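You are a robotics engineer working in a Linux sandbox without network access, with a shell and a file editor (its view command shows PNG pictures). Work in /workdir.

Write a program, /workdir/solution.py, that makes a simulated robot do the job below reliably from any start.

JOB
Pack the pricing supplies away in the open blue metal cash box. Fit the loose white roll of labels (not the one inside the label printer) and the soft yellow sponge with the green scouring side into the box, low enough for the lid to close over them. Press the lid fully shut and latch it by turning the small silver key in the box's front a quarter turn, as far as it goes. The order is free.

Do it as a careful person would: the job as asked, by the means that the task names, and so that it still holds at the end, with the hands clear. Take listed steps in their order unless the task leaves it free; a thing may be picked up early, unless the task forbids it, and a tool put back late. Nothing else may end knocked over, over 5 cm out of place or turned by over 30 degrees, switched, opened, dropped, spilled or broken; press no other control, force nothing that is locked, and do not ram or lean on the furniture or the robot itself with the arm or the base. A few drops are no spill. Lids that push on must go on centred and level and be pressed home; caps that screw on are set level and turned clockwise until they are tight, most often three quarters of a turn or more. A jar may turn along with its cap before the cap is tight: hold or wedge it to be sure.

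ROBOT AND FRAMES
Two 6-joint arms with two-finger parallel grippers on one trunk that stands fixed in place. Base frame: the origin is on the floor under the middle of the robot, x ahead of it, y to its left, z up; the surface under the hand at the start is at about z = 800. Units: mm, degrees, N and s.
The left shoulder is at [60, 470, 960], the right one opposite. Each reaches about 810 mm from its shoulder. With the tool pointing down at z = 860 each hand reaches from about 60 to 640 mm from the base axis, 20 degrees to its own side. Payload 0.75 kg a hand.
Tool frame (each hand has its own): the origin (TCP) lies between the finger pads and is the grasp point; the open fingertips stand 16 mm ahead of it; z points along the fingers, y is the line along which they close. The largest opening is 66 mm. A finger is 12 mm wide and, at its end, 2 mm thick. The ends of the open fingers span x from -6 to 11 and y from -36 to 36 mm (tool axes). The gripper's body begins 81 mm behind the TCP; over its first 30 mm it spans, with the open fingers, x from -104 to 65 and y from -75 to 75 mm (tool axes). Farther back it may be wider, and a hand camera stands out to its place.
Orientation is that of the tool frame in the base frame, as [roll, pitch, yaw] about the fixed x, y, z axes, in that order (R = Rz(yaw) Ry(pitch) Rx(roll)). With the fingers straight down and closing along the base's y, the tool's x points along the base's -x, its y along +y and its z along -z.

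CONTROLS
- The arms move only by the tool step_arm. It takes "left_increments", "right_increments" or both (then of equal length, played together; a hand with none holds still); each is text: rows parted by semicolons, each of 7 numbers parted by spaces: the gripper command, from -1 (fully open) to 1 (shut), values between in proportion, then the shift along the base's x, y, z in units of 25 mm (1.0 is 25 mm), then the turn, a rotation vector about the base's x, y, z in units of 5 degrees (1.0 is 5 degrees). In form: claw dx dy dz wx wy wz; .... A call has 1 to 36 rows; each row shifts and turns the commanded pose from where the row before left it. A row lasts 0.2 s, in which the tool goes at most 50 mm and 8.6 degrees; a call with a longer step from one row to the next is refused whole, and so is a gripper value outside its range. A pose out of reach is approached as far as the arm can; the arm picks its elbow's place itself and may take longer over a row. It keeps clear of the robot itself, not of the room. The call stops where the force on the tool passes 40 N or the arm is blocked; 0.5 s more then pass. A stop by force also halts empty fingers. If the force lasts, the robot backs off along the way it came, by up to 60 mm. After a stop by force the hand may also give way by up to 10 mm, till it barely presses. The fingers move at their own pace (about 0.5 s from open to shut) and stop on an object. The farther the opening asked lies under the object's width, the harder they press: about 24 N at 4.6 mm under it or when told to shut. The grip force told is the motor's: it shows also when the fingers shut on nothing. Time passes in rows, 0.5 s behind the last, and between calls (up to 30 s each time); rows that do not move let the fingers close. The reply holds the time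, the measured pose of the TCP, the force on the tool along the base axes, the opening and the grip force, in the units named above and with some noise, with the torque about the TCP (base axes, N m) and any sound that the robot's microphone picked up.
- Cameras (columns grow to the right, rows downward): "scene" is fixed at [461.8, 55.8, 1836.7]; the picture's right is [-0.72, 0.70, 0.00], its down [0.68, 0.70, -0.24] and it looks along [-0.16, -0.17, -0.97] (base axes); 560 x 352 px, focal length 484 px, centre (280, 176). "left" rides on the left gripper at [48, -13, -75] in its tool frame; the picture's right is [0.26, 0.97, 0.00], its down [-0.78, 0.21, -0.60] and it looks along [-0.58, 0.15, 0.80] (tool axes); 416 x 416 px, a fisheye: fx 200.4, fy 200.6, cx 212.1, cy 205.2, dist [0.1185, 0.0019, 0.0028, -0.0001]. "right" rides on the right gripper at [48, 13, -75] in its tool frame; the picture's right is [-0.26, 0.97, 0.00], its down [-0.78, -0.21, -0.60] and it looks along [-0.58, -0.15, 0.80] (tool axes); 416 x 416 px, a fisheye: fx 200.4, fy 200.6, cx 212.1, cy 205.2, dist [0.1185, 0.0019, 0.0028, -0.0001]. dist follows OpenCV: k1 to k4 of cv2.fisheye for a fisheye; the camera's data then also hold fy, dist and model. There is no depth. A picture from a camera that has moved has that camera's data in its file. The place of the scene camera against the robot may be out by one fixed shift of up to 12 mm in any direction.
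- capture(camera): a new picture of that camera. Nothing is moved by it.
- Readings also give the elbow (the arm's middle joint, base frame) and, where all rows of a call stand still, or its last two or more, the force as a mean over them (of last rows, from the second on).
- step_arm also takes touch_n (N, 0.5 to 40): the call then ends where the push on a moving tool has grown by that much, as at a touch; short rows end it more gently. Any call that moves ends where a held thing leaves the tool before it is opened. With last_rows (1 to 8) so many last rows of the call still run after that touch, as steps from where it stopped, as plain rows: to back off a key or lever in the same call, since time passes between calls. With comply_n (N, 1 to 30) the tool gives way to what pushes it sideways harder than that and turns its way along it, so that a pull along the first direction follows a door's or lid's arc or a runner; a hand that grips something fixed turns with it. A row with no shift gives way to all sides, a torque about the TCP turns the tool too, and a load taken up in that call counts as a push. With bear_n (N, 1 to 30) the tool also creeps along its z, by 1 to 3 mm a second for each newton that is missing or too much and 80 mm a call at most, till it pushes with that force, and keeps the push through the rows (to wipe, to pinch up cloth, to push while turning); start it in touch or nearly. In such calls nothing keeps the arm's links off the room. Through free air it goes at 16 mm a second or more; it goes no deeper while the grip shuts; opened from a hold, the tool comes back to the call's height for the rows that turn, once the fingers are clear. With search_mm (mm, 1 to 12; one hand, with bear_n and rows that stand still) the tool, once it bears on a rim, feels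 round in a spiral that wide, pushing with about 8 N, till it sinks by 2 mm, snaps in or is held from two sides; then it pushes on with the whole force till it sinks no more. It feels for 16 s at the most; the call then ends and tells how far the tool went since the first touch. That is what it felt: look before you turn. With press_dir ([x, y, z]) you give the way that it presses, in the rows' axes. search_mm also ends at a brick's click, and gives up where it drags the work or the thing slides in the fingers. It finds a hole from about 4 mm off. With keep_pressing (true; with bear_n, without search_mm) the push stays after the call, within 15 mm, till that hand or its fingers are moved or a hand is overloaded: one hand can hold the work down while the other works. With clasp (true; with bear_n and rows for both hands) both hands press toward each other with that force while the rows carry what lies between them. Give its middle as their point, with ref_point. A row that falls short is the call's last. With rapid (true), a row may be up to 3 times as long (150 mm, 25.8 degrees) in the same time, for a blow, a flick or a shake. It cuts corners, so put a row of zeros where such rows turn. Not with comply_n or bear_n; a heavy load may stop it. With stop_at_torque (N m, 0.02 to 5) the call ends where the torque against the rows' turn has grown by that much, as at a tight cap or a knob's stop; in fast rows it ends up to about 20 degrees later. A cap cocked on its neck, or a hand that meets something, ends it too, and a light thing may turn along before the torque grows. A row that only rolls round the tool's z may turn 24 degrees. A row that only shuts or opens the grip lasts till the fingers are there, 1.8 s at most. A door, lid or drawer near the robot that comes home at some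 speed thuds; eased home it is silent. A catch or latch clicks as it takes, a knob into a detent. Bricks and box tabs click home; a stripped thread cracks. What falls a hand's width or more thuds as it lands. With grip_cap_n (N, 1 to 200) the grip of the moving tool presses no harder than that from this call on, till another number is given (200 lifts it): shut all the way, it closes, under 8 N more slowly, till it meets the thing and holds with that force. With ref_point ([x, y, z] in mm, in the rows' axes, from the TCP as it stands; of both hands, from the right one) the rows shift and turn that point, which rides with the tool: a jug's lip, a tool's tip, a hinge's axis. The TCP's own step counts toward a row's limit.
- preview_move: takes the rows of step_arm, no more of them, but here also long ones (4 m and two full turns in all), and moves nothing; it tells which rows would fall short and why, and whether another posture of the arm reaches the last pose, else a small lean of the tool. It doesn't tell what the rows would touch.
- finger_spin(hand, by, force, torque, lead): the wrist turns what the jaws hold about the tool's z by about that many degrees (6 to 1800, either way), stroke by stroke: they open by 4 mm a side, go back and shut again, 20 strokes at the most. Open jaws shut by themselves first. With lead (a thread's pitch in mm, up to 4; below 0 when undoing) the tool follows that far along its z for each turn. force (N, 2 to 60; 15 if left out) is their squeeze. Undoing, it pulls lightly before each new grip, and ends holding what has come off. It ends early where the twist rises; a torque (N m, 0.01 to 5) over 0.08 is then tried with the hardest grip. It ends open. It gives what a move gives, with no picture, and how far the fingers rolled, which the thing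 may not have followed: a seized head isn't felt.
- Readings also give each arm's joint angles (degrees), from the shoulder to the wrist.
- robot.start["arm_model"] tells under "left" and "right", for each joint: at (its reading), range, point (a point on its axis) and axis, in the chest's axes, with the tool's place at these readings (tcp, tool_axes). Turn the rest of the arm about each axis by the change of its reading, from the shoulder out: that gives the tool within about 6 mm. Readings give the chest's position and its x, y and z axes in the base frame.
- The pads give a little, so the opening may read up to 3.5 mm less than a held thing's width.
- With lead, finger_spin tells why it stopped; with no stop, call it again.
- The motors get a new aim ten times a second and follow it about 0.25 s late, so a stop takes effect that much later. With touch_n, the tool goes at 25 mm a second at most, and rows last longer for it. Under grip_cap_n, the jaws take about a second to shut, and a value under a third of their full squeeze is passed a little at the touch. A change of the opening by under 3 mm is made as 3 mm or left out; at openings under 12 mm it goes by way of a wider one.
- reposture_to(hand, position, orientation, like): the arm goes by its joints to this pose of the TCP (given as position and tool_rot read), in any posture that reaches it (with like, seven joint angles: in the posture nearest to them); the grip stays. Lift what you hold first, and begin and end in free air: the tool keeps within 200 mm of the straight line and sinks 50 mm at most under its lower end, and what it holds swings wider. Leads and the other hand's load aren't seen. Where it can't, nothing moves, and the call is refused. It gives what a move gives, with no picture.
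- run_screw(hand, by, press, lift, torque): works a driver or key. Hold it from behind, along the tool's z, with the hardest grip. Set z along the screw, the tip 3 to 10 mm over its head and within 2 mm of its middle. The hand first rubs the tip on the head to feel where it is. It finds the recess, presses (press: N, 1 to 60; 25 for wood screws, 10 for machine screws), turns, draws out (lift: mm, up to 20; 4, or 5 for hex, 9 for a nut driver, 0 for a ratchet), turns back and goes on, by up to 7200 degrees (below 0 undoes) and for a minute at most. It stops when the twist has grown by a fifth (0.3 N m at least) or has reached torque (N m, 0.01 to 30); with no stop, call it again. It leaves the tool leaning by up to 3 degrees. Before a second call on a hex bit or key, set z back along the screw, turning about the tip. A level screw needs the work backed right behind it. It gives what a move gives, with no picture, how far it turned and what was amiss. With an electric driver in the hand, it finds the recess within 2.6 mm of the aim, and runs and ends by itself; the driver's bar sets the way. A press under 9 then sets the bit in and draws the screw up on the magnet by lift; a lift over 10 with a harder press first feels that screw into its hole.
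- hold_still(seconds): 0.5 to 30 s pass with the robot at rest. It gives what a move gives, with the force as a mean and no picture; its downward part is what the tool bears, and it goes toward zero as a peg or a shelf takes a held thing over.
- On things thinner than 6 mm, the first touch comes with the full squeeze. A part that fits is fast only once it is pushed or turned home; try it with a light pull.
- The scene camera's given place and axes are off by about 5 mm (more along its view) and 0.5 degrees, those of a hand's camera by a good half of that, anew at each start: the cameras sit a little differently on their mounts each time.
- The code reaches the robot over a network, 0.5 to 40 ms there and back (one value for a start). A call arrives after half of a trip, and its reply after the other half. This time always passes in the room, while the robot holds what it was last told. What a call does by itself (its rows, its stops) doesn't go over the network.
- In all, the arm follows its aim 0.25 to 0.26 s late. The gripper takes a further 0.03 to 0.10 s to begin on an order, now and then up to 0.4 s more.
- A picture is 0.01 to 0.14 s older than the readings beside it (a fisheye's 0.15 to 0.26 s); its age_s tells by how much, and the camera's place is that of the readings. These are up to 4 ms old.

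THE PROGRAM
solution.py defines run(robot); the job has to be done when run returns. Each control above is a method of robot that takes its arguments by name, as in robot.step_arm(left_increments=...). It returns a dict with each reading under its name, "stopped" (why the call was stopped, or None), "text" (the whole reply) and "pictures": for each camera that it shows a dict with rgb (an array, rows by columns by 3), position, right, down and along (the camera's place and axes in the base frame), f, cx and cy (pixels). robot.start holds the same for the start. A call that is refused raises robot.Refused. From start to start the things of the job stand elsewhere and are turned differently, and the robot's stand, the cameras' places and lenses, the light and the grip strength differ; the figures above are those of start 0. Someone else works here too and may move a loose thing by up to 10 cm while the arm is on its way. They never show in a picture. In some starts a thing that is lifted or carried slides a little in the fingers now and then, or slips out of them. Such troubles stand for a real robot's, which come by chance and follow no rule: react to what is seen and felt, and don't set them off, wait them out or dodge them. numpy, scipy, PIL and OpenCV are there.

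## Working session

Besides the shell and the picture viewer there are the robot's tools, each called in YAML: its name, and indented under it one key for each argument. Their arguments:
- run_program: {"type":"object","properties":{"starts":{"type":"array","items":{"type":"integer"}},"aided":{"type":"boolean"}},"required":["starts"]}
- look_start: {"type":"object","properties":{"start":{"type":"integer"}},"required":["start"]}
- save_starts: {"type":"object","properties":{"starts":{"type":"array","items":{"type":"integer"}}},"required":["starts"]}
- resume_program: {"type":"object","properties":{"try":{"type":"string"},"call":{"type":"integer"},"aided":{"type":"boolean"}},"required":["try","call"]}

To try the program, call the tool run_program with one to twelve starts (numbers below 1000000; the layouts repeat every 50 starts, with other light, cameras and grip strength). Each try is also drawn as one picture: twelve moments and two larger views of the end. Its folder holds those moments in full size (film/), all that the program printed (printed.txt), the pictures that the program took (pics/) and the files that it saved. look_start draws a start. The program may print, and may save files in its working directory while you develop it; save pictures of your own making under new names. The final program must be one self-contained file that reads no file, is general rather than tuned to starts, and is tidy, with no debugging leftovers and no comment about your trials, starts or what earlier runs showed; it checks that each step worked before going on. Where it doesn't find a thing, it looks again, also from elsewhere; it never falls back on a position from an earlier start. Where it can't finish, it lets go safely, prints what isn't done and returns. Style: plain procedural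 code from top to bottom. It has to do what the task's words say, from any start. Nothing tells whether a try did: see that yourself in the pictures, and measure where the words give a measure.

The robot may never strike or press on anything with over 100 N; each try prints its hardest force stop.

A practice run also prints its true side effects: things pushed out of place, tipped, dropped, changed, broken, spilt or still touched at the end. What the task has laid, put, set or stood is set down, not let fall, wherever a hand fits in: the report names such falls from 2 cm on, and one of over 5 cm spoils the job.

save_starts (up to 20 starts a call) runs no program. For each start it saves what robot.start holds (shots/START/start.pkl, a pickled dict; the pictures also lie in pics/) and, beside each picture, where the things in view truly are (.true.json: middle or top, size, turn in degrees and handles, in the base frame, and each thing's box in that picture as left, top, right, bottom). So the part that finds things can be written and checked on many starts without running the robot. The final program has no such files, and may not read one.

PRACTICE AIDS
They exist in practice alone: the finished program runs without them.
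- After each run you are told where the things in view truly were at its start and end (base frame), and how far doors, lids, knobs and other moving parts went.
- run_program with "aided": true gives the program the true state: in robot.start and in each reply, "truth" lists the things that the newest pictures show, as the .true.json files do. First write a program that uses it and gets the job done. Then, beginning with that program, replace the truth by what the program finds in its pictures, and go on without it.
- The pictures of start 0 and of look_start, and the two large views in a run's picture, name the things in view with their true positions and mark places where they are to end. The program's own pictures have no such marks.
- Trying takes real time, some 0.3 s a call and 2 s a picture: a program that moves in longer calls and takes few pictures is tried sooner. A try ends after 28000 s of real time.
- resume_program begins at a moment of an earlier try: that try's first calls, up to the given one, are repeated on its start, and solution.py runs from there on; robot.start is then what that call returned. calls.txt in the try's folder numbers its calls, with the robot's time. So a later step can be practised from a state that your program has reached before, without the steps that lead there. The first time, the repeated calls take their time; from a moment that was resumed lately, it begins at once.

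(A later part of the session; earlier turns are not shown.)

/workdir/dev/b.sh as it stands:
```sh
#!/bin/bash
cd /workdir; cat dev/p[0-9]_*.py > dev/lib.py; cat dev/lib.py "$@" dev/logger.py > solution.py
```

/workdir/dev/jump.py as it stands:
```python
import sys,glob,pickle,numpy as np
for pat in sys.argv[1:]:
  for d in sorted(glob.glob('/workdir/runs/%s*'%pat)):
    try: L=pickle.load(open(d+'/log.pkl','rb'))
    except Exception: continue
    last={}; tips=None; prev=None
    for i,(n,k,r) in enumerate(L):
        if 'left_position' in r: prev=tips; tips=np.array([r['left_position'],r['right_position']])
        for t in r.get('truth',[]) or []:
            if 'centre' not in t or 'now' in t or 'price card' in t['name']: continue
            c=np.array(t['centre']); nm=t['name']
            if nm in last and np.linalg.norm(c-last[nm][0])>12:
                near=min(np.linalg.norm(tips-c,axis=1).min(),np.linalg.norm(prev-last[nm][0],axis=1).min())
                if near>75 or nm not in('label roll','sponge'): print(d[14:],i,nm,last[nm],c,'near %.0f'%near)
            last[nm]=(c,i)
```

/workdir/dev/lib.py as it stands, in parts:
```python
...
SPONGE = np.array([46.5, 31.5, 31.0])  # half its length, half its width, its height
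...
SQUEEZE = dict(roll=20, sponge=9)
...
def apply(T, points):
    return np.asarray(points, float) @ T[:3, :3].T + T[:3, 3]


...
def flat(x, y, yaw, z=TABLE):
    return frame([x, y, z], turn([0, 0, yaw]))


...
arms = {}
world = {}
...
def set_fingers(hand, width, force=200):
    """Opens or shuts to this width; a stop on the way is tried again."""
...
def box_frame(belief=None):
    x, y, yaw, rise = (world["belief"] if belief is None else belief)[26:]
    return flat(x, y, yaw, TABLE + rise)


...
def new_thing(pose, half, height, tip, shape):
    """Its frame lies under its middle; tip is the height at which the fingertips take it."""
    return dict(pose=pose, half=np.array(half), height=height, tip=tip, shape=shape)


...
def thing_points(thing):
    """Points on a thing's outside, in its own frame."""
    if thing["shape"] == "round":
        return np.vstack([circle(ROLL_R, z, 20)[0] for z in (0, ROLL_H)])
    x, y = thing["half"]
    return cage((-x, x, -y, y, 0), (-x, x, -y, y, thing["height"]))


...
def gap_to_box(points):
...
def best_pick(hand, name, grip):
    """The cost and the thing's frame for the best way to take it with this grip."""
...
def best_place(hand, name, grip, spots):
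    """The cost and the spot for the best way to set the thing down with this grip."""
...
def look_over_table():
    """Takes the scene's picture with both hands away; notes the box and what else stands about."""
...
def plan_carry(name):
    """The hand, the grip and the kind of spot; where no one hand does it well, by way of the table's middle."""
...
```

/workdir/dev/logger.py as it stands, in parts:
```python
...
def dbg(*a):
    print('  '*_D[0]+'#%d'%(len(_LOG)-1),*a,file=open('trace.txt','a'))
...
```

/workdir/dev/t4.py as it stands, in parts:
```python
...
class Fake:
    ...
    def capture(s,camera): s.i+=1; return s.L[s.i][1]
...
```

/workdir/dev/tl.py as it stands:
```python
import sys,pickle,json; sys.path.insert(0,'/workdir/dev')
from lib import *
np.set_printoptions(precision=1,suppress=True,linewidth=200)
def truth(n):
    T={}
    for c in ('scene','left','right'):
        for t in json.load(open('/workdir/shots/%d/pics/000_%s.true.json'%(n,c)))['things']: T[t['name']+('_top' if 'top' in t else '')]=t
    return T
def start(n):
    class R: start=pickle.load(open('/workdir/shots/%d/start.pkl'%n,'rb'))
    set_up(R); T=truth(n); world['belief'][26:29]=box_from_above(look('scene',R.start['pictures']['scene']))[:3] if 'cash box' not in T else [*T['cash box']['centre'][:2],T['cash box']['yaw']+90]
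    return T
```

```bash
cd /workdir; mkdir -p dev/old/v42; cp dev/p*.py dev/lib.py dev/old/v42/; python dev/s.py 041 042; python dev/jump.py 2>/dev/null | tail -5
```

```text
041_start5 s:l w13.9/6.4 r:r #89thud K0/-0.0 (l,(36,0,1)) K90/90.0  t=235 cpu 9 R(468,-55,835) S(487,53,820) B(470,2,828) L-0.0 K90.0
042_start11 s:l w14.5/5.6 r:r #83thud K-1/-0.0 (l,(36,0,1)) K90/90.0  t=225 cpu 11 R(470,-57,835) S(488,37,820) B(471,0,828) L-0.0 K90.0
042_start17 s:l w14.4/5.9 r:r #86thud K0/-0.0 (l,(36,0,1)) K91/90.0  t=227 cpu 11 R(468,-70,835) S(488,35,820) B(470,1,828) L-0.0 K90.0
042_start18 s:l~ w20.8/6.2 #43nobox s:r w23.9/5.8 r:r #96nobox #114thud K-1/-0.0 (l,(36,0,1)) K90/90.0  t=297 cpu 18 R(537,17,835) S(539,-90,820) B(523,-56,828) L-0.0 K90.0
042_start19 s:l w12.9/7.2 r:r #87thud K-1/-0.0 (l,(36,0,1)) K90/90.0  t=234 cpu 11 R(456,-71,835) S(483,19,820) B(472,-1,828) L-0.0 K90.0
042_start20 s:l w15.1/5.5 r:r #82thud K0/-0.0 (l,(36,0,1)) K91/90.0  t=226 cpu 11 R(469,-72,835) S(488,36,820) B(470,0,828) L-0.0 K90.0
042_start21 s:l w12.5/7.2 r:r #85thud K-1/-0.0 (l,(36,0,1)) K91/90.0  t=227 cpu 11 R(467,-69,835) S(490,36,820) B(470,1,828) L-0.0 K90.0
042_start24 s:l w13.2/7.3 r:r #84thud K0/-0.0 (l,(36,0,1)) K90/90.0  t=223 cpu 11 R(467,-69,835) S(488,37,820) B(470,1,828) L-0.0 K90.0
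042_start25 s:l w19.6/5.5 r:l #70nobox #87thud K0/-0.0 (l,(36,0,1)) K90/90.0  t=229 cpu 12 R(485,-28,835) S(484,84,820) B(470,51,828) L-0.0 K90.0
042_start27 s:l w12.8/7.7 r:r #81thud K0/-0.0 (l,(36,0,1)) K91/90.0  t=221 cpu 11 R(472,-58,835) S(488,38,820) B(470,1,828) L-0.0 K90.0
042_start29 s:l w14.4/5.3 r:r #81thud K-1/-0.0 (l,(36,0,1)) K90/90.0  t=225 cpu 11 R(471,-73,835) S(490,34,820) B(472,-1,828) L-0.0 K90.0
```

```bash
cd /workdir; cat > dev/e18.py <<'EOF'
_f0=follow; _inj={}
def follow(hand,path,free=True,rest=1,again=2,**o):
    arm=arms[hand]
    if 'rng' not in _inj:
        _inj['rng']=np.random.default_rng(int(abs(world['robot'].start['left_position'][0])*10)+SEED); _inj['left']=dict(DROPS)
    if arm['load'] and rest==2 and free and _inj['left'].get(arm['load']['name'],0)>0 and len(path)>3:
        name=arm['load']['name']; _inj['left'][name]-=1
        k=max(1,int(_inj['rng'].uniform(*FRAC)*len(path)))
        _f0(hand,path[:k],free,0,again,**o)
        load=arm['load']; arm['load']=None
        set_fingers(hand,66); set_fingers(hand,0,SQUEEZE[name]); arm['load']=load
        r=world['robot'].capture(camera='scene')
        t=[t for t in r['truth'] if t['name']==('sponge' if name=='sponge' else 'label roll') and t['centre'][0]<690]
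        dbg('TROUBLE DROPPED',name,k,len(path),t and np.round(np.array(t[0]['centre'])-box_frame()[:3,3]),t and t[0].get('tilt'))
        return dict(stopped='lost the thing')
    return _f0(hand,path,free,rest,again,**o)
SEED=0; DROPS=dict(sponge=1,roll=1); FRAC=(0.1,0.9)
EOF
dev/b.sh dev/e18.py
```

```text
(no output)
```

run_program:
  starts: [51]
  aided: true

```text
start 51: the program ran to its end; ended at 277 s after 154 calls; force stops 0; side effects: sponge was dropped, not set down; picture: runs/043_start51/film.png
truly, at the start (base frame, mm): label roll middle [454.0, -204.0, 831.0], turned -111.0 degrees; cash box top [478.0, 0.0, 803.0], turned -90.0 degrees; sponge middle [396.0, 205.0, 816.0]; cash box lid middle [601.0, 0.0, 933.0], turned to 105.0 degrees (shut 0.0, open 105.0); cash box key middle [381.0, 4.0, 826.0], turned to -0.0 degrees (shut 0.0, open 90.0); cash box middle [471.0, 0.0, 828.0], turned -90.0 degrees; rubber stamp middle [530.0, -280.0, 839.0], turned -90.0 degrees; stock card middle [540.0, 220.0, 800.0], turned -90.0 degrees
truly, at the end (base frame, mm): label roll middle [471.0, -58.0, 833.0], turned 165.0 degrees; cash box lid middle [467.0, 1.0, 876.0], turned to -0.0 degrees (shut 0.0, open 105.0); cash box key middle [380.0, 2.0, 832.0], turned to 90.0 degrees (shut 0.0, open 90.0); spray bottle middle [525.0, 580.0, 935.0], turned -70.0 degrees; rubber stamp middle [530.0, -280.0, 839.0], turned -90.0 degrees; measuring jug middle [530.0, -660.0, 872.0], turned 10.0 degrees; stock card middle [540.0, 220.0, 800.0], turned -90.0 degrees; print key middle [612.0, -516.0, 852.0], slid to -0.0 (shut 0.0, open 3.0)
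truly, parts that move: cash box lid turns from 0 (shut) to 105 (open) degrees: 105 at the start, -0 to 105 on the way, -0 at the end; cash box key turns from 0 (shut) to 90 (open) degrees: -0 at the start, -0 to 90 on the way, 90 at the end; spray bottle trigger turns from 0 (shut) to 20 (open) degrees: -0 at the start, -0 to -0 on the way, -0 at the end; label station lid turns from 0 (shut) to 105 (open) degrees: -0 at the start, -0 to -0 on the way, -0 at the end; clear key slides from 0 (shut) to 3 (open) mm: -0 at the start, -0 to -0 on the way, -0 at the end; print key slides from 0 (shut) to 3 (open) mm: -0 at the start, -0 to -0 on the way, -0 at the end
Setback: the left arm was stopped: lost the thing.
Setback: the right arm was stopped: lost the thing.
Setback: the roll is not as it was.
The roll and the sponge are in the box, the lid is shut and the key is turned.
```

```bash
cd /workdir; python dev/s.py 043; grep -v "line\|sight_box" runs/043_start51/trace.txt | cut -c1-190 | sed -n 8,80p
```

```text
043_start51 s:l w15.0/6.2 w0.0/0.1 #44!DROPPED sponge 17 28 [-22.  83.  18.] None #44!the left arm was stopped: lost the thing w0.0/0.1 r:r #66!DROPPED roll 11 23 [-120. -188.   27.] 90 #66!the right arm was stopped: lost the thing r:r #80noroll/right #80!the roll is not as it was r:r #119thud K0/-0.0 (l,(36,0,1)) K91/90.0  t=277 cpu 19 R(471,-58,833) S(456,82,820) B(470,0,828) L-0.0 K90.0
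    #27 < find_thing (roll, scene:14) = [462.1 -207.4 802.8 y0] h62 | R(454,-204,831) S(396,205,816) B(471,0,828) L105.0 K-0.0
    #27 < find_thing (sponge, scene:14) = [403.5 205.6 802.8 y53] h31 | R(454,-204,831) S(396,205,816) B(471,0,828) L105.0 K-0.0
  #27 < locate  = None | R(454,-204,831) S(396,205,816) B(471,0,828) L105.0 K-0.0
  #27 > pick_up (sponge) t=49
    #27 < plan_carry (sponge) = (left, [-34.5 19.5 24.3 y135], spots_in_box) | R(454,-204,831) S(396,205,816) B(471,0,828) L105.0 K-0.0
    #27 > home_in (left, sponge, [-34.5 19.5 24.3 y135]) t=49
      #31 < find_thing (sponge, left:15) = [401.8 203.7 802.8 y52] h31 | R(454,-204,831) S(396,205,816) B(471,0,828) L105.0 K-0.0
      #34 < find_thing (sponge, left:16) = [402.2 203.6 802.8 y52] h31 | R(454,-204,831) S(396,205,816) B(471,0,828) L105.0 K-0.0
      #36 < find_thing (sponge, left:17) = [400.7 203.4 802.8 y52] h31 | R(454,-204,831) S(396,205,816) B(471,0,828) L105.0 K-0.0
    #37 < home_in  = [400.7 203.4 802.8 y52] | R(454,-204,831) S(396,205,816) B(471,0,828) L105.0 K-0.0
    #39 fingers left 0 9 -> 15.0 6.2
  #40 < pick_up  = None | R(454,-204,831) S(397,203,912) B(471,0,828) L105.0 K-0.0
  #40 > put_down (left) t=71
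    #43 fingers left 0 9 -> 0.0 0.1
    #44 TROUBLE DROPPED sponge 17 28 [-22.  83.  18.] None
    #44 TROUBLE the left arm was stopped: lost the thing
  #44 TROUBLE the left arm was stopped: lost the thing
#44 > withdraw (left) t=82
  #45 fingers left 0 9 -> 0.0 0.1
#46 < withdraw  = None | R(454,-204,831) S(456,81,820) B(471,0,828) L105.0 K-0.0
#46 > withdraw (right) t=87
#46 < withdraw  = None | R(454,-204,831) S(456,81,820) B(471,0,828) L105.0 K-0.0
#47 < box_from_above (scene:18) = [477.6  -2.    0.3 801.8] | R(454,-204,831) S(456,81,820) B(471,0,828) L105.0 K-0.0
#47 > pack (sponge) t=87
  #47 > locate (sponge) t=87
    #48 < box_from_above (scene:19) = [477.6  -1.9   0.3 801.8] | R(454,-204,831) S(456,81,820) B(471,0,828) L105.0 K-0.0
    #48 < find_thing (roll, scene:19) = [462.1 -207.4 802.8 y0] h62 | R(454,-204,831) S(456,81,820) B(471,0,828) L105.0 K-0.0
    #48 < find_thing (sponge, scene:19) = [462.0 82.1 802.8 y0] h31 | R(454,-204,831) S(456,81,820) B(471,0,828) L105.0 K-0.0
  #48 < locate  = None | R(454,-204,831) S(456,81,820) B(471,0,828) L105.0 K-0.0
#48 < pack  = None | R(454,-204,831) S(456,81,820) B(471,0,828) L105.0 K-0.0
#48 > pack (roll) t=87
  #48 > locate (roll) t=87
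    #49 < box_from_above (scene:20) = [477.6  -2.    0.3 801.8] | R(454,-204,831) S(456,81,820) B(471,0,828) L105.0 K-0.0
    #49 < find_thing (sponge, scene:20) = [461.5 78.1 802.8 y0] h31 | R(454,-204,831) S(456,81,820) B(471,0,828) L105.0 K-0.0
    #49 < find_thing (roll, scene:20) = [462.1 -207.4 802.8 y0] h62 | R(454,-204,831) S(456,81,820) B(471,0,828) L105.0 K-0.0
  #49 < locate  = None | R(454,-204,831) S(456,81,820) B(471,0,828) L105.0 K-0.0
  #49 > pick_up (roll) t=87
    #49 < plan_carry (roll) = (right, [2.2 0.0 40.3 y180], spots_in_box) | R(454,-204,831) S(456,81,820) B(471,0,828) L105.0 K-0.0
    #49 > home_in (right, roll, [2.2 0.0 40.3 y180]) t=87
      #52 < find_thing (roll, right:21) = [459.3 -206.7 802.8 y0] h62 | R(454,-204,831) S(456,81,820) B(471,0,828) L105.0 K-0.0
      #55 < find_thing (roll, right:22) = [458.1 -206.0 802.8 y0] h62 | R(454,-204,831) S(456,81,820) B(471,0,828) L105.0 K-0.0
      #58 < find_thing (roll, right:23) = [457.5 -206.2 802.8 y0] h62 | R(454,-204,831) S(456,81,820) B(471,0,828) L105.0 K-0.0
    #59 < home_in  = [457.5 -206.2 802.8 y0] | R(454,-204,831) S(456,81,820) B(471,0,828) L105.0 K-0.0
    #61 fingers right 0 20 -> 57.0 18.7
  #62 < pick_up  = None | R(454,-205,917) S(456,81,820) B(471,0,828) L105.0 K-0.0
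  #62 > put_down (right) t=108
    #65 fingers right 0 20 -> 0.0 6.4
    #66 TROUBLE DROPPED roll 11 23 [-120. -188.   27.] 90
    #66 TROUBLE the right arm was stopped: lost the thing
  #66 TROUBLE the right arm was stopped: lost the thing
#66 > withdraw (left) t=117
#66 < withdraw  = None | R(358,-190,829) S(456,81,820) B(470,0,828) L105.0 K-0.0
#66 > withdraw (right) t=117
  #67 fingers right 0 20 -> 0.0 6.4
#68 < withdraw  = None | R(358,-190,829) S(456,81,820) B(470,0,828) L105.0 K-0.0
#69 < box_from_above (scene:24) = [477.5  -2.    0.3 801.8] | R(358,-190,829) S(456,81,820) B(470,0,828) L105.0 K-0.0
#69 > pack (roll) t=121
  #69 > locate (roll) t=121
    #70 < box_from_above (scene:25) = [477.5  -2.    0.3 801.8] | R(358,-190,829) S(456,81,820) B(470,0,828) L105.0 K-0.0
    #70 < find_thing (sponge, scene:25) = [461.5 78.1 802.8 y0] h31 | R(358,-190,829) S(456,81,820) B(470,0,828) L105.0 K-0.0
    #70 < find_thing (roll, scene:25) = [363.9 -196.8 802.8 y103] h58 | R(358,-190,829) S(456,81,820) B(470,0,828) L105.0 K-0.0
  #70 < locate  = None | R(358,-190,829) S(456,81,820) B(470,0,828) L105.0 K-0.0
  #70 > pick_up (roll) t=121
    #70 < plan_carry (roll) = (right, [2.2 0.0 36.3 y180], spots_in_box) | R(358,-190,829) S(456,81,820) B(470,0,828) L105.0 K-0.0
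    #71 > home_in (right, roll, [2.2 0.0 36.3 y180]) t=125
      #75 < find_thing (roll, right:26) = [363.7 -192.6 802.8 y102] h58 | R(358,-190,829) S(456,81,820) B(470,0,828) L105.0 K-0.0
      #77 < find_thing (roll, right:27) = [363.0 -191.8 802.8 y102] h58 | R(358,-190,829) S(456,81,820) B(470,0,828) L105.0 K-0.0
      #80 < find_thing (roll, right:28) = None | R(358,-190,829) S(456,81,820) B(470,0,828) L105.0 K-0.0
      #80 TROUBLE the roll is not as it was
    #80 TROUBLE the roll is not as it was
  #80 TROUBLE the roll is not as it was
#80 > withdraw (left) t=135
#80 < withdraw  = None | R(358,-190,829) S(456,81,820) B(470,0,828) L105.0 K-0.0
```

```bash
cd /workdir; dev/b.sh
```

```text
(no output)
```

run_program:
  starts: [52,53,56,58,59,60,62,63]

```text
start 52: the program ran to its end; ended at 292 s after 145 calls; force stops 0; side effects: none; picture: runs/044_start52/film.png
truly, at the start (base frame, mm): label roll middle [285.0, -427.0, 831.0], turned -98.0 degrees; cash box top [498.0, -91.0, 803.0], turned -86.0 degrees; sponge middle [311.0, 179.0, 816.0]; cash box lid middle [621.0, -82.0, 933.0], turned to 105.0 degrees (shut 0.0, open 105.0); cash box key middle [401.0, -93.0, 826.0], turned to -0.0 degrees (shut 0.0, open 90.0); spray bottle trigger middle [513.0, 514.0, 1025.0], turned to -0.0 degrees (shut 0.0, open 20.0); spray bottle middle [525.0, 480.0, 935.0], turned -70.0 degrees; rubber stamp middle [530.0, -380.0, 839.0], turned -90.0 degrees; cash box middle [490.0, -91.0, 828.0], turned -86.0 degrees; ink pad middle [620.0, -290.0, 808.0], turned -90.0 degrees; microfibre cloth middle [713.0, 377.0, 819.0], its own corners [[753.0, 481.0, 803.0], [809.0, 353.0, 803.0], [640.0, 304.0, 803.0], [715.0, 432.0, 845.0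]], 32% lying open
truly, at the end (base frame, mm): label roll middle [493.0, -149.0, 835.0], turned -171.0 degrees; cash box lid middle [487.0, -90.0, 876.0], turned to -0.0 degrees (shut 0.0, open 105.0); cash box key middle [401.0, -95.0, 832.0], turned to 90.0 degrees (shut 0.0, open 90.0); spray bottle trigger middle [513.0, 514.0, 1025.0], turned to -0.0 degrees (shut 0.0, open 20.0); spray bottle middle [525.0, 480.0, 935.0], turned -70.0 degrees; rubber stamp middle [530.0, -380.0, 839.0], turned -90.0 degrees
truly, parts that move: cash box lid turns from 0 (shut) to 105 (open) degrees: 105 at the start, -0 to 105 on the way, -0 at the end; cash box key turns from 0 (shut) to 90 (open) degrees: -0 at the start, -0 to 90 on the way, 90 at the end; spray bottle trigger turns from 0 (shut) to 20 (open) degrees: -0 at the start, -0 to -0 on the way, -0 at the end; print key slides from 0 (shut) to 3 (open) mm: -0 at the start, -0 to -0 on the way, -0 at the end; clear key slides from 0 (shut) to 3 (open) mm: -0 at the start, -0 to -0 on the way, -0 at the end; power slider slides from 0 (shut) to 16 (open) mm: 0 at the start, 0 to 0 on the way, 0 at the end; label station lid turns from 0 (shut) to 105 (open) degrees: -0 at the start, -0 to -0 on the way, -0 at the end
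The roll and the sponge are in the box, the lid is shut and the key is turned.

start 53: the program ran to its end; ended at 233 s after 123 calls; force stops 0; side effects: none; picture: runs/044_start53/film.png
truly, at the start (base frame, mm): label roll middle [446.0, -361.0, 831.0], turned 164.0 degrees; cash box top [478.0, 0.0, 803.0], turned -90.0 degrees; sponge middle [263.0, 238.0, 816.0]; cash box lid middle [601.0, 0.0, 933.0], turned to 105.0 degrees (shut 0.0, open 105.0); cash box key middle [381.0, 4.0, 826.0], turned to -0.0 degrees (shut 0.0, open 90.0); cash box middle [471.0, 0.0, 828.0], turned -90.0 degrees; rubber stamp middle [530.0, -280.0, 839.0], turned -90.0 degrees; ink pad middle [620.0, -190.0, 808.0], turned -90.0 degrees; stock card middle [540.0, 220.0, 800.0], turned -90.0 degrees
truly, at the end (base frame, mm): label roll middle [469.0, -72.0, 835.0], turned -134.0 degrees; cash box lid middle [469.0, -2.0, 876.0], turned to -0.0 degrees (shut 0.0, open 105.0); cash box key middle [383.0, -1.0, 832.0], turned to 90.0 degrees (shut 0.0, open 90.0); spray bottle middle [525.0, 580.0, 935.0], turned -70.0 degrees; rubber stamp middle [530.0, -280.0, 839.0], turned -90.0 degrees; measuring jug middle [530.0, -660.0, 872.0], turned 10.0 degrees; stock card middle [540.0, 220.0, 800.0], turned -90.0 degrees
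truly, parts that move: cash box lid turns from 0 (shut) to 105 (open) degrees: 105 at the start, -0 to 105 on the way, -0 at the end; cash box key turns from 0 (shut) to 90 (open) degrees: -0 at the start, -0 to 90 on the way, 90 at the end; print key slides from 0 (shut) to 3 (open) mm: -0 at the start, -0 to -0 on the way, -0 at the end; spray bottle trigger turns from 0 (shut) to 20 (open) degrees: -0 at the start, -0 to -0 on the way, -0 at the end; clear key slides from 0 (shut) to 3 (open) mm: -0 at the start, -0 to -0 on the way, -0 at the end; power slider slides from 0 (shut) to 16 (open) mm: 0 at the start, 0 to 0 on the way, 0 at the end; label station lid turns from 0 (shut) to 105 (open) degrees: -0 at the start, -0 to -0 on the way, -0 at the end
The roll and the sponge are in the box, the lid is shut and the key is turned.

start 56: the program ran to its end; ended at 237 s after 118 calls; force stops 0; side effects: none; picture: runs/044_start56/film.png
truly, at the start (base frame, mm): label roll middle [416.0, -423.0, 831.0], turned -10.0 degrees; cash box top [478.0, -50.0, 803.0], turned -90.0 degrees; sponge middle [383.0, 215.0, 816.0]; cash box lid middle [601.0, -50.0, 933.0], turned to 105.0 degrees (shut 0.0, open 105.0); cash box key middle [381.0, -46.0, 826.0], turned to -0.0 degrees (shut 0.0, open 90.0); cash box middle [471.0, -50.0, 828.0], turned -90.0 degrees; stock card middle [540.0, 170.0, 800.0], turned -90.0 degrees
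truly, at the end (base frame, mm): label roll middle [454.0, -122.0, 835.0], turned 81.0 degrees; cash box lid middle [468.0, -51.0, 876.0], turned to -0.0 degrees (shut 0.0, open 105.0); cash box key middle [382.0, -50.0, 832.0], turned to 90.0 degrees (shut 0.0, open 90.0); spray bottle middle [525.0, 530.0, 935.0], turned -70.0 degrees; rubber stamp middle [530.0, -330.0, 839.0], turned -90.0 degrees
truly, parts that move: cash box lid turns from 0 (shut) to 105 (open) degrees: 105 at the start, -0 to 105 on the way, -0 at the end; cash box key turns from 0 (shut) to 90 (open) degrees: -0 at the start, -0 to 90 on the way, 90 at the end; spray bottle trigger turns from 0 (shut) to 20 (open) degrees: -0 at the start, -0 to -0 on the way, -0 at the end; print key slides from 0 (shut) to 3 (open) mm: -0 at the start, -0 to -0 on the way, -0 at the end; clear key slides from 0 (shut) to 3 (open) mm: -0 at the start, -0 to -0 on the way, -0 at the end; power slider slides from 0 (shut) to 16 (open) mm: 0 at the start, 0 to 0 on the way, 0 at the end; label station lid turns from 0 (shut) to 105 (open) degrees: -0 at the start, -0 to -0 on the way, -0 at the end
The roll and the sponge are in the box, the lid is shut and the key is turned.

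start 58: the program ran to its end; ended at 224 s after 117 calls; force stops 0; side effects: none; picture: runs/044_start58/film.png
truly, at the start (base frame, mm): label roll middle [372.0, -304.0, 831.0], turned 126.0 degrees; cash box top [478.0, 0.0, 803.0], turned -90.0 degrees; sponge middle [480.0, 340.0, 816.0]; cash box lid middle [601.0, 0.0, 933.0], turned to 105.0 degrees (shut 0.0, open 105.0); cash box key middle [381.0, 4.0, 826.0], turned to -0.0 degrees (shut 0.0, open 90.0); cash box middle [471.0, 0.0, 828.0], turned -90.0 degrees; stock card middle [540.0, 220.0, 800.0], turned -90.0 degrees; rubber stamp middle [530.0, -280.0, 839.0], turned -90.0 degrees
truly, at the end (base frame, mm): label roll middle [457.0, -70.0, 835.0], turned -163.0 degrees; cash box lid middle [467.0, 0.0, 876.0], turned to -0.0 degrees (shut 0.0, open 105.0); cash box key middle [380.0, 2.0, 832.0], turned to 90.0 degrees (shut 0.0, open 90.0); spray bottle middle [525.0, 580.0, 935.0], turned -70.0 degrees; rubber stamp middle [530.0, -280.0, 839.0], turned -90.0 degrees; measuring jug middle [530.0, -660.0, 872.0], turned 10.0 degrees; stock card middle [540.0, 220.0, 800.0], turned -90.0 degrees; print key middle [612.0, -516.0, 852.0], slid to -0.0 (shut 0.0, open 3.0)
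truly, parts that move: cash box lid turns from 0 (shut) to 105 (open) degrees: 105 at the start, -0 to 105 on the way, -0 at the end; cash box key turns from 0 (shut) to 90 (open) degrees: -0 at the start, -0 to 90 on the way, 90 at the end; print key slides from 0 (shut) to 3 (open) mm: -0 at the start, -0 to -0 on the way, -0 at the end; spray bottle trigger turns from 0 (shut) to 20 (open) degrees: -0 at the start, -0 to -0 on the way, -0 at the end; power slider slides from 0 (shut) to 16 (open) mm: 0 at the start, 0 to 0 on the way, 0 at the end; clear key slides from 0 (shut) to 3 (open) mm: -0 at the start, -0 to -0 on the way, -0 at the end; label station lid turns from 0 (shut) to 105 (open) degrees: -0 at the start, -0 to -0 on the way, -0 at the end
The roll and the sponge are in the box, the lid is shut and the key is turned.

start 59: the program ran to its end; ended at 232 s after 121 calls; force stops 0; side effects: none; picture: runs/044_start59/film.png
truly, at the start (base frame, mm): label roll middle [365.0, -287.0, 831.0], turned 55.0 degrees; cash box top [478.0, 0.0, 803.0], turned -90.0 degrees; sponge middle [341.0, 252.0, 816.0]; cash box lid middle [601.0, 0.0, 933.0], turned to 105.0 degrees (shut 0.0, open 105.0); cash box key middle [381.0, 4.0, 826.0], turned to -0.0 degrees (shut 0.0, open 90.0); cash box middle [471.0, 0.0, 828.0], turned -90.0 degrees; stock card middle [540.0, 220.0, 800.0], turned -90.0 degrees; rubber stamp middle [530.0, -280.0, 839.0], turned -90.0 degrees
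truly, at the end (base frame, mm): label roll middle [455.0, -70.0, 835.0], turned 129.0 degrees; cash box lid middle [467.0, 1.0, 876.0], turned to -0.0 degrees (shut 0.0, open 105.0); cash box key middle [381.0, 3.0, 832.0], turned to 90.0 degrees (shut 0.0, open 90.0); spray bottle middle [525.0, 580.0, 935.0], turned -70.0 degrees; rubber stamp middle [530.0, -280.0, 839.0], turned -90.0 degrees; measuring jug middle [530.0, -660.0, 872.0], turned 10.0 degrees; print key middle [612.0, -516.0, 852.0], slid to -0.0 (shut 0.0, open 3.0); stock card middle [540.0, 220.0, 800.0], turned -90.0 degrees
truly, parts that move: cash box lid turns from 0 (shut) to 105 (open) degrees: 105 at the start, -0 to 105 on the way, -0 at the end; cash box key turns from 0 (shut) to 90 (open) degrees: -0 at the start, -0 to 90 on the way, 90 at the end; spray bottle trigger turns from 0 (shut) to 20 (open) degrees: -0 at the start, -0 to -0 on the way, -0 at the end; label station lid turns from 0 (shut) to 105 (open) degrees: -0 at the start, -0 to -0 on the way, -0 at the end; power slider slides from 0 (shut) to 16 (open) mm: 0 at the start, 0 to 0 on the way, 0 at the end; print key slides from 0 (shut) to 3 (open) mm: -0 at the start, -0 to -0 on the way, -0 at the end
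The roll and the sponge are in the box, the lid is shut and the key is turned.

start 60: the program ran to its end; ended at 223 s after 119 calls; force stops 0; side effects: none; picture: runs/044_start60/film.png
truly, at the start (base frame, mm): label roll middle [410.0, -290.0, 831.0], turned -36.0 degrees; cash box top [478.0, 0.0, 803.0], turned -90.0 degrees; sponge middle [266.0, 290.0, 816.0]; cash box lid middle [601.0, 0.0, 933.0], turned to 105.0 degrees (shut 0.0, open 105.0); cash box key middle [381.0, 4.0, 826.0], turned to -0.0 degrees (shut 0.0, open 90.0); rubber stamp middle [530.0, -280.0, 839.0], turned -90.0 degrees; cash box middle [471.0, 0.0, 828.0], turned -90.0 degrees; ink pad middle [620.0, -190.0, 808.0], turned -90.0 degrees; stock card middle [540.0, 220.0, 800.0], turned -90.0 degrees
truly, at the end (base frame, mm): label roll middle [471.0, -59.0, 835.0], turned 24.0 degrees; cash box lid middle [469.0, -2.0, 876.0], turned to -0.0 degrees (shut 0.0, open 105.0); cash box key middle [383.0, 0.0, 832.0], turned to 90.0 degrees (shut 0.0, open 90.0); spray bottle trigger middle [512.0, 614.0, 1025.0], turned to -0.0 degrees (shut 0.0, open 20.0); spray bottle middle [525.0, 580.0, 935.0], turned -70.0 degrees; rubber stamp middle [530.0, -280.0, 839.0], turned -90.0 degrees; measuring jug middle [530.0, -660.0, 872.0], turned 10.0 degrees; stock card middle [540.0, 220.0, 800.0], turned -90.0 degrees; print key middle [612.0, -516.0, 852.0], slid to -0.0 (shut 0.0, open 3.0)
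truly, parts that move: cash box lid turns from 0 (shut) to 105 (open) degrees: 105 at the start, -0 to 105 on the way, -0 at the end; cash box key turns from 0 (shut) to 90 (open) degrees: -0 at the start, -0 to 90 on the way, 90 at the end; print key slides from 0 (shut) to 3 (open) mm: -0 at the start, -0 to -0 on the way, -0 at the end; spray bottle trigger turns from 0 (shut) to 20 (open) degrees: -0 at the start, -0 to -0 on the way, -0 at the end; clear key slides from 0 (shut) to 3 (open) mm: -0 at the start, -0 to -0 on the way, -0 at the end; power slider slides from 0 (shut) to 16 (open) mm: 0 at the start, 0 to 0 on the way, 0 at the end; label station lid turns from 0 (shut) to 105 (open) degrees: -0 at the start, -0 to -0 on the way, -0 at the end
The roll and the sponge are in the box, the lid is shut and the key is turned.

start 62: the program ran to its end; ended at 229 s after 124 calls; force stops 0; side effects: none; picture: runs/044_start62/film.png
truly, at the start (base frame, mm): label roll middle [447.0, -331.0, 831.0], turned 79.0 degrees; cash box top [478.0, 0.0, 803.0], turned -90.0 degrees; sponge middle [311.0, 338.0, 816.0]; cash box lid middle [601.0, 0.0, 933.0], turned to 105.0 degrees (shut 0.0, open 105.0); cash box key middle [381.0, 4.0, 826.0], turned to -0.0 degrees (shut 0.0, open 90.0); cash box middle [471.0, 0.0, 828.0], turned -90.0 degrees; rubber stamp middle [530.0, -280.0, 839.0], turned -90.0 degrees; stock card middle [540.0, 220.0, 800.0], turned -90.0 degrees
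truly, at the end (base frame, mm): label roll middle [466.0, -70.0, 835.0], turned 154.0 degrees; cash box lid middle [467.0, 0.0, 876.0], turned to -0.0 degrees (shut 0.0, open 105.0); cash box key middle [381.0, 2.0, 832.0], turned to 90.0 degrees (shut 0.0, open 90.0); spray bottle middle [525.0, 580.0, 935.0], turned -70.0 degrees; rubber stamp middle [530.0, -280.0, 839.0], turned -90.0 degrees; measuring jug middle [530.0, -660.0, 872.0], turned 10.0 degrees; print key middle [612.0, -516.0, 852.0], slid to -0.0 (shut 0.0, open 3.0); stock card middle [540.0, 220.0, 800.0], turned -90.0 degrees
truly, parts that move: cash box lid turns from 0 (shut) to 105 (open) degrees: 105 at the start, -0 to 105 on the way, -0 at the end; cash box key turns from 0 (shut) to 90 (open) degrees: -0 at the start, -0 to 90 on the way, 90 at the end; print key slides from 0 (shut) to 3 (open) mm: -0 at the start, -0 to -0 on the way, -0 at the end; spray bottle trigger turns from 0 (shut) to 20 (open) degrees: -0 at the start, -0 to -0 on the way, -0 at the end; clear key slides from 0 (shut) to 3 (open) mm: -0 at the start, -0 to -0 on the way, -0 at the end; power slider slides from 0 (shut) to 16 (open) mm: 0 at the start, 0 to 0 on the way, 0 at the end; label station lid turns from 0 (shut) to 105 (open) degrees: -0 at the start, -0 to -0 on the way, -0 at the end
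The roll and the sponge are in the box, the lid is shut and the key is turned.

start 63: the program ran to its end; ended at 230 s after 119 calls; force stops 0; side effects: none; picture: runs/044_start63/film.png
truly, at the start (base frame, mm): label roll middle [456.0, -337.0, 831.0], turned -128.0 degrees; cash box top [478.0, 0.0, 803.0], turned -90.0 degrees; sponge middle [263.0, 256.0, 816.0]; cash box lid middle [601.0, 0.0, 933.0], turned to 105.0 degrees (shut 0.0, open 105.0); cash box key middle [381.0, 4.0, 826.0], turned to -0.0 degrees (shut 0.0, open 90.0); cash box middle [471.0, 0.0, 828.0], turned -90.0 degrees; stock card middle [540.0, 220.0, 800.0], turned -90.0 degrees; rubber stamp middle [530.0, -280.0, 839.0], turned -90.0 degrees
truly, at the end (base frame, mm): label roll middle [468.0, -58.0, 835.0], turned -67.0 degrees; cash box lid middle [467.0, 1.0, 876.0], turned to -0.0 degrees (shut 0.0, open 105.0); cash box key middle [381.0, 3.0, 832.0], turned to 90.0 degrees (shut 0.0, open 90.0); spray bottle middle [525.0, 580.0, 935.0], turned -70.0 degrees; rubber stamp middle [530.0, -280.0, 839.0], turned -90.0 degrees; measuring jug middle [530.0, -660.0, 872.0], turned 10.0 degrees; stock card middle [540.0, 220.0, 800.0], turned -90.0 degrees; print key middle [612.0, -516.0, 852.0], slid to -0.0 (shut 0.0, open 3.0)
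truly, parts that move: cash box lid turns from 0 (shut) to 105 (open) degrees: 105 at the start, -0 to 105 on the way, -0 at the end; cash box key turns from 0 (shut) to 90 (open) degrees: -0 at the start, -0 to 90 on the way, 90 at the end; spray bottle trigger turns from 0 (shut) to 20 (open) degrees: -0 at the start, -0 to -0 on the way, -0 at the end; print key slides from 0 (shut) to 3 (open) mm: -0 at the start, -0 to -0 on the way, -0 at the end; clear key slides from 0 (shut) to 3 (open) mm: -0 at the start, -0 to -0 on the way, -0 at the end; label station lid turns from 0 (shut) to 105 (open) degrees: -0 at the start, -0 to -0 on the way, -0 at the end; power slider slides from 0 (shut) to 16 (open) mm: 0 at the start, 0 to 0 on the way, 0 at the end
The roll and the sponge are in the box, the lid is shut and the key is turned.
```

```bash
cd /workdir; python dev/s.py 044; cat dev/jump.py
```

```text
044_start52 s:l~ w17.1/6.4 s:r w15.2/5.7 #65nobox r:r #92nobox #110thud K-1/ (l,(36,-10,1)) K92/  t=292 cpu 19
044_start53 s:l w14.3/6.4 r:r #88thud K0/ (l,(36,0,1)) K90/  t=233 cpu 11
044_start56 s:l w13.0/7.5 #42nobox r:r #84thud K0/ (l,(36,0,1)) K90/  t=237 cpu 11
044_start58 s:l w15.1/5.2 r:r #85thud K-1/ (l,(36,0,1)) K90/  t=224 cpu 11
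044_start59 s:l w15.6/6.1 r:r #88thud K-1/ (l,(36,0,1)) K90/  t=232 cpu 11
044_start60 s:l w14.8/6.2 r:r #84thud K-1/ (l,(36,0,1)) K90/  t=223 cpu 11
044_start62 s:l w20.6/5.8 r:r #87thud K0/ (l,(36,0,1)) K91/  t=229 cpu 11
044_start63 s:l w15.0/5.4 r:r #82thud K0/ (l,(36,0,1)) K91/  t=230 cpu 11
import sys,glob,pickle,numpy as np
for pat in sys.argv[1:]:
  for d in sorted(glob.glob('/workdir/runs/%s*'%pat)):
    try: L=pickle.load(open(d+'/log.pkl','rb'))
    except Exception: continue
    last={}; tips=None; prev=None
    for i,(n,k,r) in enumerate(L):
        if 'left_position' in r: prev=tips; tips=np.array([r['left_position'],r['right_position']])
        for t in r.get('truth',[]) or []:
            if 'centre' not in t or 'now' in t or 'price card' in t['name']: continue
            c=np.array(t['centre']); nm=t['name']
            if nm in last and np.linalg.norm(c-last[nm][0])>12:
                near=min(np.linalg.norm(tips-c,axis=1).min(),np.linalg.norm(prev-last[nm][0],axis=1).min())
                if near>75 or nm not in('label roll','sponge'): print(d[14:],i,nm,last[nm],c,'near %.0f'%near)
            last[nm]=(c,i)
```

```bash
cd /workdir; python dev/jump.py 041 042 034 035 | grep -v "70[0-9]\.\|75[0-9]\." | head; for d in runs/044*; do echo $d $(grep "find_thing" $d/trace.txt | sed 's/.*find_thing (\(.\)[a-z]*, \(.\)[a-z]*:[0-9]*) = \[\([0-9]*\)\.[0-9] \(-*[0-9]*\)\..*/\1\2\3,\4/' | tr '\n' ' '); done
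```

```text
runs/044_start52 rs284,-423 ss315,185 sl309,180 sl308,181 sl307,181 sl271,-32 rs284,-423 ss273,-33 sr268,-34 sr268,-34 sr268,-34 sr515,-31 ss517,-31 rs284,-423 rr284,-424 rr285,-425 rr284,-424 rr492,-150
runs/044_start53 rs447,-361 ss263,242 sl262,238 sl262,238 sl261,238 sl480,21 ss486,23 rs447,-361 rr450,-358 rr450,-358 rr450,-358 rr469,-66
runs/044_start56 rs422,-427 ss385,219 sl386,217 sl386,216 sl385,217 sl480,-37 ss486,-31 rs422,-427 rr423,-424 rr422,-424 rr421,-423 rr458,-118
runs/044_start58 rs372,-297 ss478,349 sl472,347 sl472,347 sl472,347 sl475,19 ss480,25 rs372,-297 rr374,-300 rr373,-300 rr371,-299 rr457,-62
runs/044_start59 rs367,-296 ss339,245 sl344,246 sl344,246 sl344,246 sl483,10 ss483,12 rs367,-296 rr360,-293 rr361,-292 rr360,-292 rr456,-76
runs/044_start60 rs415,-292 ss267,291 sl270,291 sl271,290 sl270,291 sl492,51 ss492,51 rs415,-292 rr411,-292 rr410,-292 rr409,-292 rr472,-58
runs/044_start62 rs449,-337 ss307,340 sl311,336 sl312,336 sl312,336 sl489,48 ss488,49 rs449,-337 rr443,-334 rr443,-334 rr443,-334 rr466,-70
runs/044_start63 rs460,-340 ss264,261 sl266,260 sl267,259 sl268,259 sl492,38 ss496,36 rs460,-340 rr458,-337 rr459,-336 rr459,-336 rr473,-55
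```

```bash
cd /workdir/dev; cat t18.py; cat v2.py; python - <<'EOF'
import json,glob
for n in range(30):
    T={}
    for f in glob.glob('/workdir/shots/%d/pics/*.true.json'%n):
        d=json.load(open(f)); d=d if isinstance(d,list) else d.get('things',d)
        for t in d:
            if t['name'] in('label roll','sponge','cash box') and 'centre' in t and t['centre'][0]<690: T[t['name']]=[round(v) for v in t['centre'][:2]]
    print(n,T.get('cash box'),T.get('label roll'),T.get('sponge'),end=' | ')
EOF
```

```text
from tl import *
import lib,time
np.set_printoptions(precision=0,suppress=True,linewidth=200)
for n in map(int,sys.argv[1:]):
    T=start(n); S=lib.world['robot'].start
    lib.park=lambda h:None; lib.world['robot'].capture=lambda camera:S
    world['belief'][26]+=7; keep=world['belief'].copy(); v=look_over_table(); world['belief']=keep
    if 'sponge' not in T or 'label roll' not in T: print(n,'unseen'); continue
    c=np.array(T['sponge']['corners'])[:,:2]; e1=c[1]-c[0];e2=c[2]-c[1]
    if np.linalg.norm(e1)<np.linalg.norm(e2): e1=e2
    world['things']={'roll':dict(pose=flat(*T['label roll']['centre'][:2],0),half=np.array([29.,29]),height=62,tip=24,shape='round'),'sponge':dict(pose=flat(*T['sponge']['centre'][:2],yaw_of(e1)),half=SPONGE[:2],height=31,tip=8,shape='flat')}
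    th=world['things']['sponge']; v["clutter"][cover(v, apply(inv(v["camera"]) @ th["pose"], thing_points(th)[::4]), 14)] = 0
    out='%d %s v%s '%(n,keep[26:29],[len(list(viewpoints(h))) for h in HANDS])
    for name in ('sponge','roll'):
        for k in range(2):
            t0=time.time(); hand,grip,sp=plan_carry(name); c1,p=best_pick(hand,name,grip); c2,s=best_place(hand,name,grip,list(sp(name)))
            out+='| %s %s t%.0f %.0f+%.0f r%.0f %s %.0fs '%(name[0],hand[0],np.degrees(np.arccos(-grip[2,2])),c1,c2,room(box_frame()@s@grip,66,name),'RELAY' if sp is not spots_in_box else '(%d,%d)'%tuple(s[:2,3]),time.time()-t0)
            world['things'][name]['pose']=box_frame()@s
            if sp is spots_in_box: break
    if 0: out+='| lid %s'%(best_lid_way(),); world['lid']=0
    if 0: kv=key_viewpoints(); out+=' kv %d/%d'%(sum(h=='left' for h,_ in kv),len(kv)); out+=' pinch %s'%(best_pinch(0),)
    print(out,flush=True)
import sys,pickle; sys.path.insert(0,'/workdir/dev')
from lib import *
# v2.py cols size run:idx ...   draws the believed box outline and the masked part
n,size=int(sys.argv[1]),int(sys.argv[2]); ims=[]
for a in sys.argv[3:]:
    r,i=a.split(':'); v=pickle.load(open('/workdir/runs/%s/views.pkl'%r,'rb'))[int(i)]
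    p=prepare(v['pic']); im=(255*(v['pic']['rgb'][...,::-1]/255.)**0.7).astype(np.uint8); im[~v['free']]=im[~v['free']]//2+np.uint8([0,0,60])
    s=size/max(im.shape[:2]); im=cv2.resize(im,None,fx=s,fy=s,interpolation=cv2.INTER_CUBIC if s>1 else cv2.INTER_AREA)
    C=inv(v['camera'])@v['box']
    for uv in project(p,apply(C,box_outline(inv(C)[:3,3],v['lid'])[0])): cv2.circle(im,tuple(np.int32((uv+0.5)*s)),1,(0,255,255),-1)
    c=np.zeros((size,size,3),np.uint8); c[:im.shape[0],:im.shape[1]]=im[:size,:size]; cv2.putText(c,a,(4,16),0,0.5,(0,255,0),1); ims.append(c)
while len(ims)%n: ims.append(ims[0]*0)
cv2.imwrite('/workdir/dev/a.png',np.vstack([np.hstack(ims[i:i+n]) for i in range(0,len(ims),n)]))
0 [471, -50] [416, -276] [322, 188] | 1 [471, 0] [454, -204] [396, 205] | 2 [490, -91] [285, -427] [311, 179] | 3 [471, 0] [446, -361] [263, 238] | 4 [470, -100] [315, -258] [472, 244] | 5 [471, 0] [265, -284] [423, 337] | 6 [471, -50] [416, -423] [383, 215] | 7 [521, 50] [394, -129] [506, 380] | 8 [471, 0] [372, -304] [480, 340] | 9 [471, 0] [365, -287] [341, 252] | 10 [471, 0] [410, -290] [266, 290] | 11 [471, 0] [452, -330] [479, 376] | 12 [471, 0] [447, -331] [311, 338] | 13 [471, 0] [456, -337] [263, 256] | 14 [471, 0] [336, -340] [398, 361] | 15 [471, 0] [254, -214] [344, 336] | 16 [519, 104] [348, -234] [278, 273] | 17 [471, 0] [457, -224] [312, 167] | 18 [521, -50] [371, -166] [313, 192] | 19 [471, 0] [457, -364] [462, 369] | 20 [471, 0] [348, -197] [390, 295] | 21 [471, 0] [250, -182] [310, 178] | 22 None [424, -252] [379, 261] | 23 [521, -50] [433, -232] [506, 279] | 24 [471, 0] [405, -194] [305, 300] | 25 [471, 50] [315, -129] [410, 427] | 26 [523, 71] [376, -270] [496, 387] | 27 [471, 0] [254, -252] [501, 329] | 28 [521, 50] [416, -153] [355, 267] | 29 [471, 0] [449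, -285] [447, 273] | 
```

```bash
cd /workdir/dev; cat > t30.py <<'EOF'
from tl import *
import lib,time
n=int(sys.argv[1]); name=sys.argv[2]
T=start(n); S=lib.world['robot'].start
lib.park=lambda h:None; lib.world['robot'].capture=lambda camera:S
world['belief'][26]+=7; keep=world['belief'].copy(); v=look_over_table(); world['belief']=keep; v['clutter']*=0
rng=np.random.default_rng(0); b=box_frame(); print(n,name,keep[26:29].round())
sg=1 if name=='sponge' else -1
print('   x\\y', *['%7d'%(sg*y) for y in range(60,481,70)])
for x in range(-330,101,70):
    row=[]
    for y in range(60,481,70):
        p=flat(b[0,3]+x,b[1,3]+sg*y,rng.uniform(0,180))
        if name=='sponge': world['things']={'sponge':new_thing(p,SPONGE[:2],31,8,'flat')}
        else: world['things']={'roll':new_thing(p,[29.,29],62,24,'round'),'sponge':new_thing(b@flat(12,40,20,3),SPONGE[:2],31,8,'flat')}
        if gap_to_box(apply(p,thing_points(world['things'][name])))<3 or (abs(x)<85 and y<125): row.append('      .'); continue
        try:
            hand,grip,sp=plan_carry(name); c1,pp=best_pick(hand,name,grip); c2,s=best_place(hand,name,grip,list(sp(name)))
            row.append('%7s'%('%s%s%.0f+%.0f'%(hand[0],'~' if sp is not spots_in_box else '',c1,c2)))
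        except Trouble: row.append('   NONE')
    print('%6d'%(b[0,3]+x),*row,flush=True)
EOF
(python t30.py 1 sponge; python t30.py 18 sponge; python t30.py 2 sponge) > /tmp/a.txt 2>&1 & (python t30.py 1 roll; python t30.py 16 roll;  python t30.py 2 roll) > /tmp/b.txt 2>&1; wait; cat /tmp/a.txt /tmp/b.txt
```

```text
1 sponge [478.   0.   0.]
   x\y      60     130     200     270     340     410     480
   148   l1+12   l0+12   l1+12   l3+12   l0+12   l1+12   l2+12
   218   l0+12   l1+12   l1+12   l1+12   l2+12   l1+12   l1+12
   288   l0+12   l1+12   l1+12   l2+12   l0+12   l1+12   l1+12
   358       .       .   l1+12   l2+12   l1+12   l1+12   l1+12
   428       .       .   l0+12   l1+12   l1+12   l1+12   l2+12
   498       .       .   l2+12   l1+12   l1+12   l1+12   l1+12
   568       .       .   l2+12   l1+12   l0+12   l1+12   l1+12
18 sponge [528. -50.   0.]
   x\y      60     130     200     270     340     410     480
   198   r1+12   r0+12   r2+24   l~1+0   l~0+0   l~1+0   l~1+0
   268   r0+12   r2+12   l~1+0   l~0+0   l~1+0   l~1+0   l~1+0
   338   r0+12   r2+12   l~1+0   l~1+0   l~0+0   l~1+0   l~1+0
   408       .       .   l~1+0   l~1+0   l~1+0   l~1+0   l~1+0
   478       .       .   l~0+0   l~1+0   l~1+0   l~0+0   l~1+0
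   548       .       .   l~2+0   l~1+0   l~1+0   l~1+0   l~0+0
   618       .       .   l~4+0   l~2+0   l~2+0   l~1+0   l~1+0
2 sponge [497. -91.   4.]
   x\y      60     130     200     270     340     410     480
   167    r1+7    r0+3    r9+7  r11+11   l~0+3   l~1+3   l~1+3
   237    r0+7    r2+3    r3+9    r3+7   l~1+3   l~1+3   l~1+3
   307    r0+7    r1+3    r5+7    r2+7   l~0+3   l~1+3   l~1+3
   377       .       .   l~1+3   r13+7   l~1+3   l~1+3   l~1+3
   447       .       .   l~0+3   l~1+3   l~1+3   l~0+3   l~1+3
   517       .       .   l~2+3   l~1+3   l~1+3   l~1+3   l~0+3
   587       .       .   l~2+4   l~2+3   l~0+3   l~1+3   l~1+3
1 roll [478.   0.   0.]
   x\y     -60    -130    -200    -270    -340    -410    -480
   148    r2+1    r2+1    r3+1    r3+1    r2+1    r1+1    r1+1
   218    r2+1    r2+1    r2+1    r2+1    r2+1    r1+1    r1+1
   288    r2+1    r2+1    r2+1    r1+1    r2+1    r2+1    r2+1
   358   r25+1    r2+1    r1+1    r1+1    r1+1    r1+1    r1+1
   428       .       .    r1+1    r1+1    r1+1    r0+1    r1+1
   498       .       .    r1+1    r1+1    r1+1    r1+1    r0+1
   568       .       .    r1+0    r1+1    r1+1    r1+1    r1+1
16 roll [526. 104.   0.]
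   x\y     -60    -130    -200    -270    -340    -410    -480
   196    l3+3    l2+3    l2+3    l3+0   r~2+4   r~2+4   r~1+4
   266    l3+3    l2+3    l2+3    l5+0   r~2+4   r~1+4   r~1+4
   336    l2+3    l2+3    l2+0   l5+27   r~1+4   r~1+4   r~1+4
   406   l24+3    l4+0    l5+0   r~1+4   r~1+4   r~1+4   r~1+4
   476       .       .   r~1+2   r~1+4   r~1+4   r~1+4   r~1+4
   546       .       .   r~2+2   r~1+2   r~2+4   r~1+4   r~1+4
   616       .       .   r~5+2   r~4+2   r~1+2   r~1+2   r~1+2
2 roll [497. -91.   4.]
   x\y     -60    -130    -200    -270    -340    -410    -480
   167    r2+0    r2+0    r2+0    r1+0    r1+0    r1+0    r2+0
   237    r2+0    r2+0    r2+0    r1+0    r1+0    r0+0    r1+0
   307    r2+0    r2+0    r1+0    r1+0    r1+0    r0+0    r1+0
   377   r36+0    r2+0    r1+0    r1+0    r0+0    r0+0    r1+0
   447       .       .    r1+0    r1+0    r0+0    r1+0    r1+0
   517       .       .    r1+0    r1+0    r0+0    r0+0    r1+0
   587       .       .    r1+0    r2+0    r0+0    r0+0    r1+0
```

```bash
cd /workdir; dev/b.sh dev/e18.py
```

```text
(no output)
```

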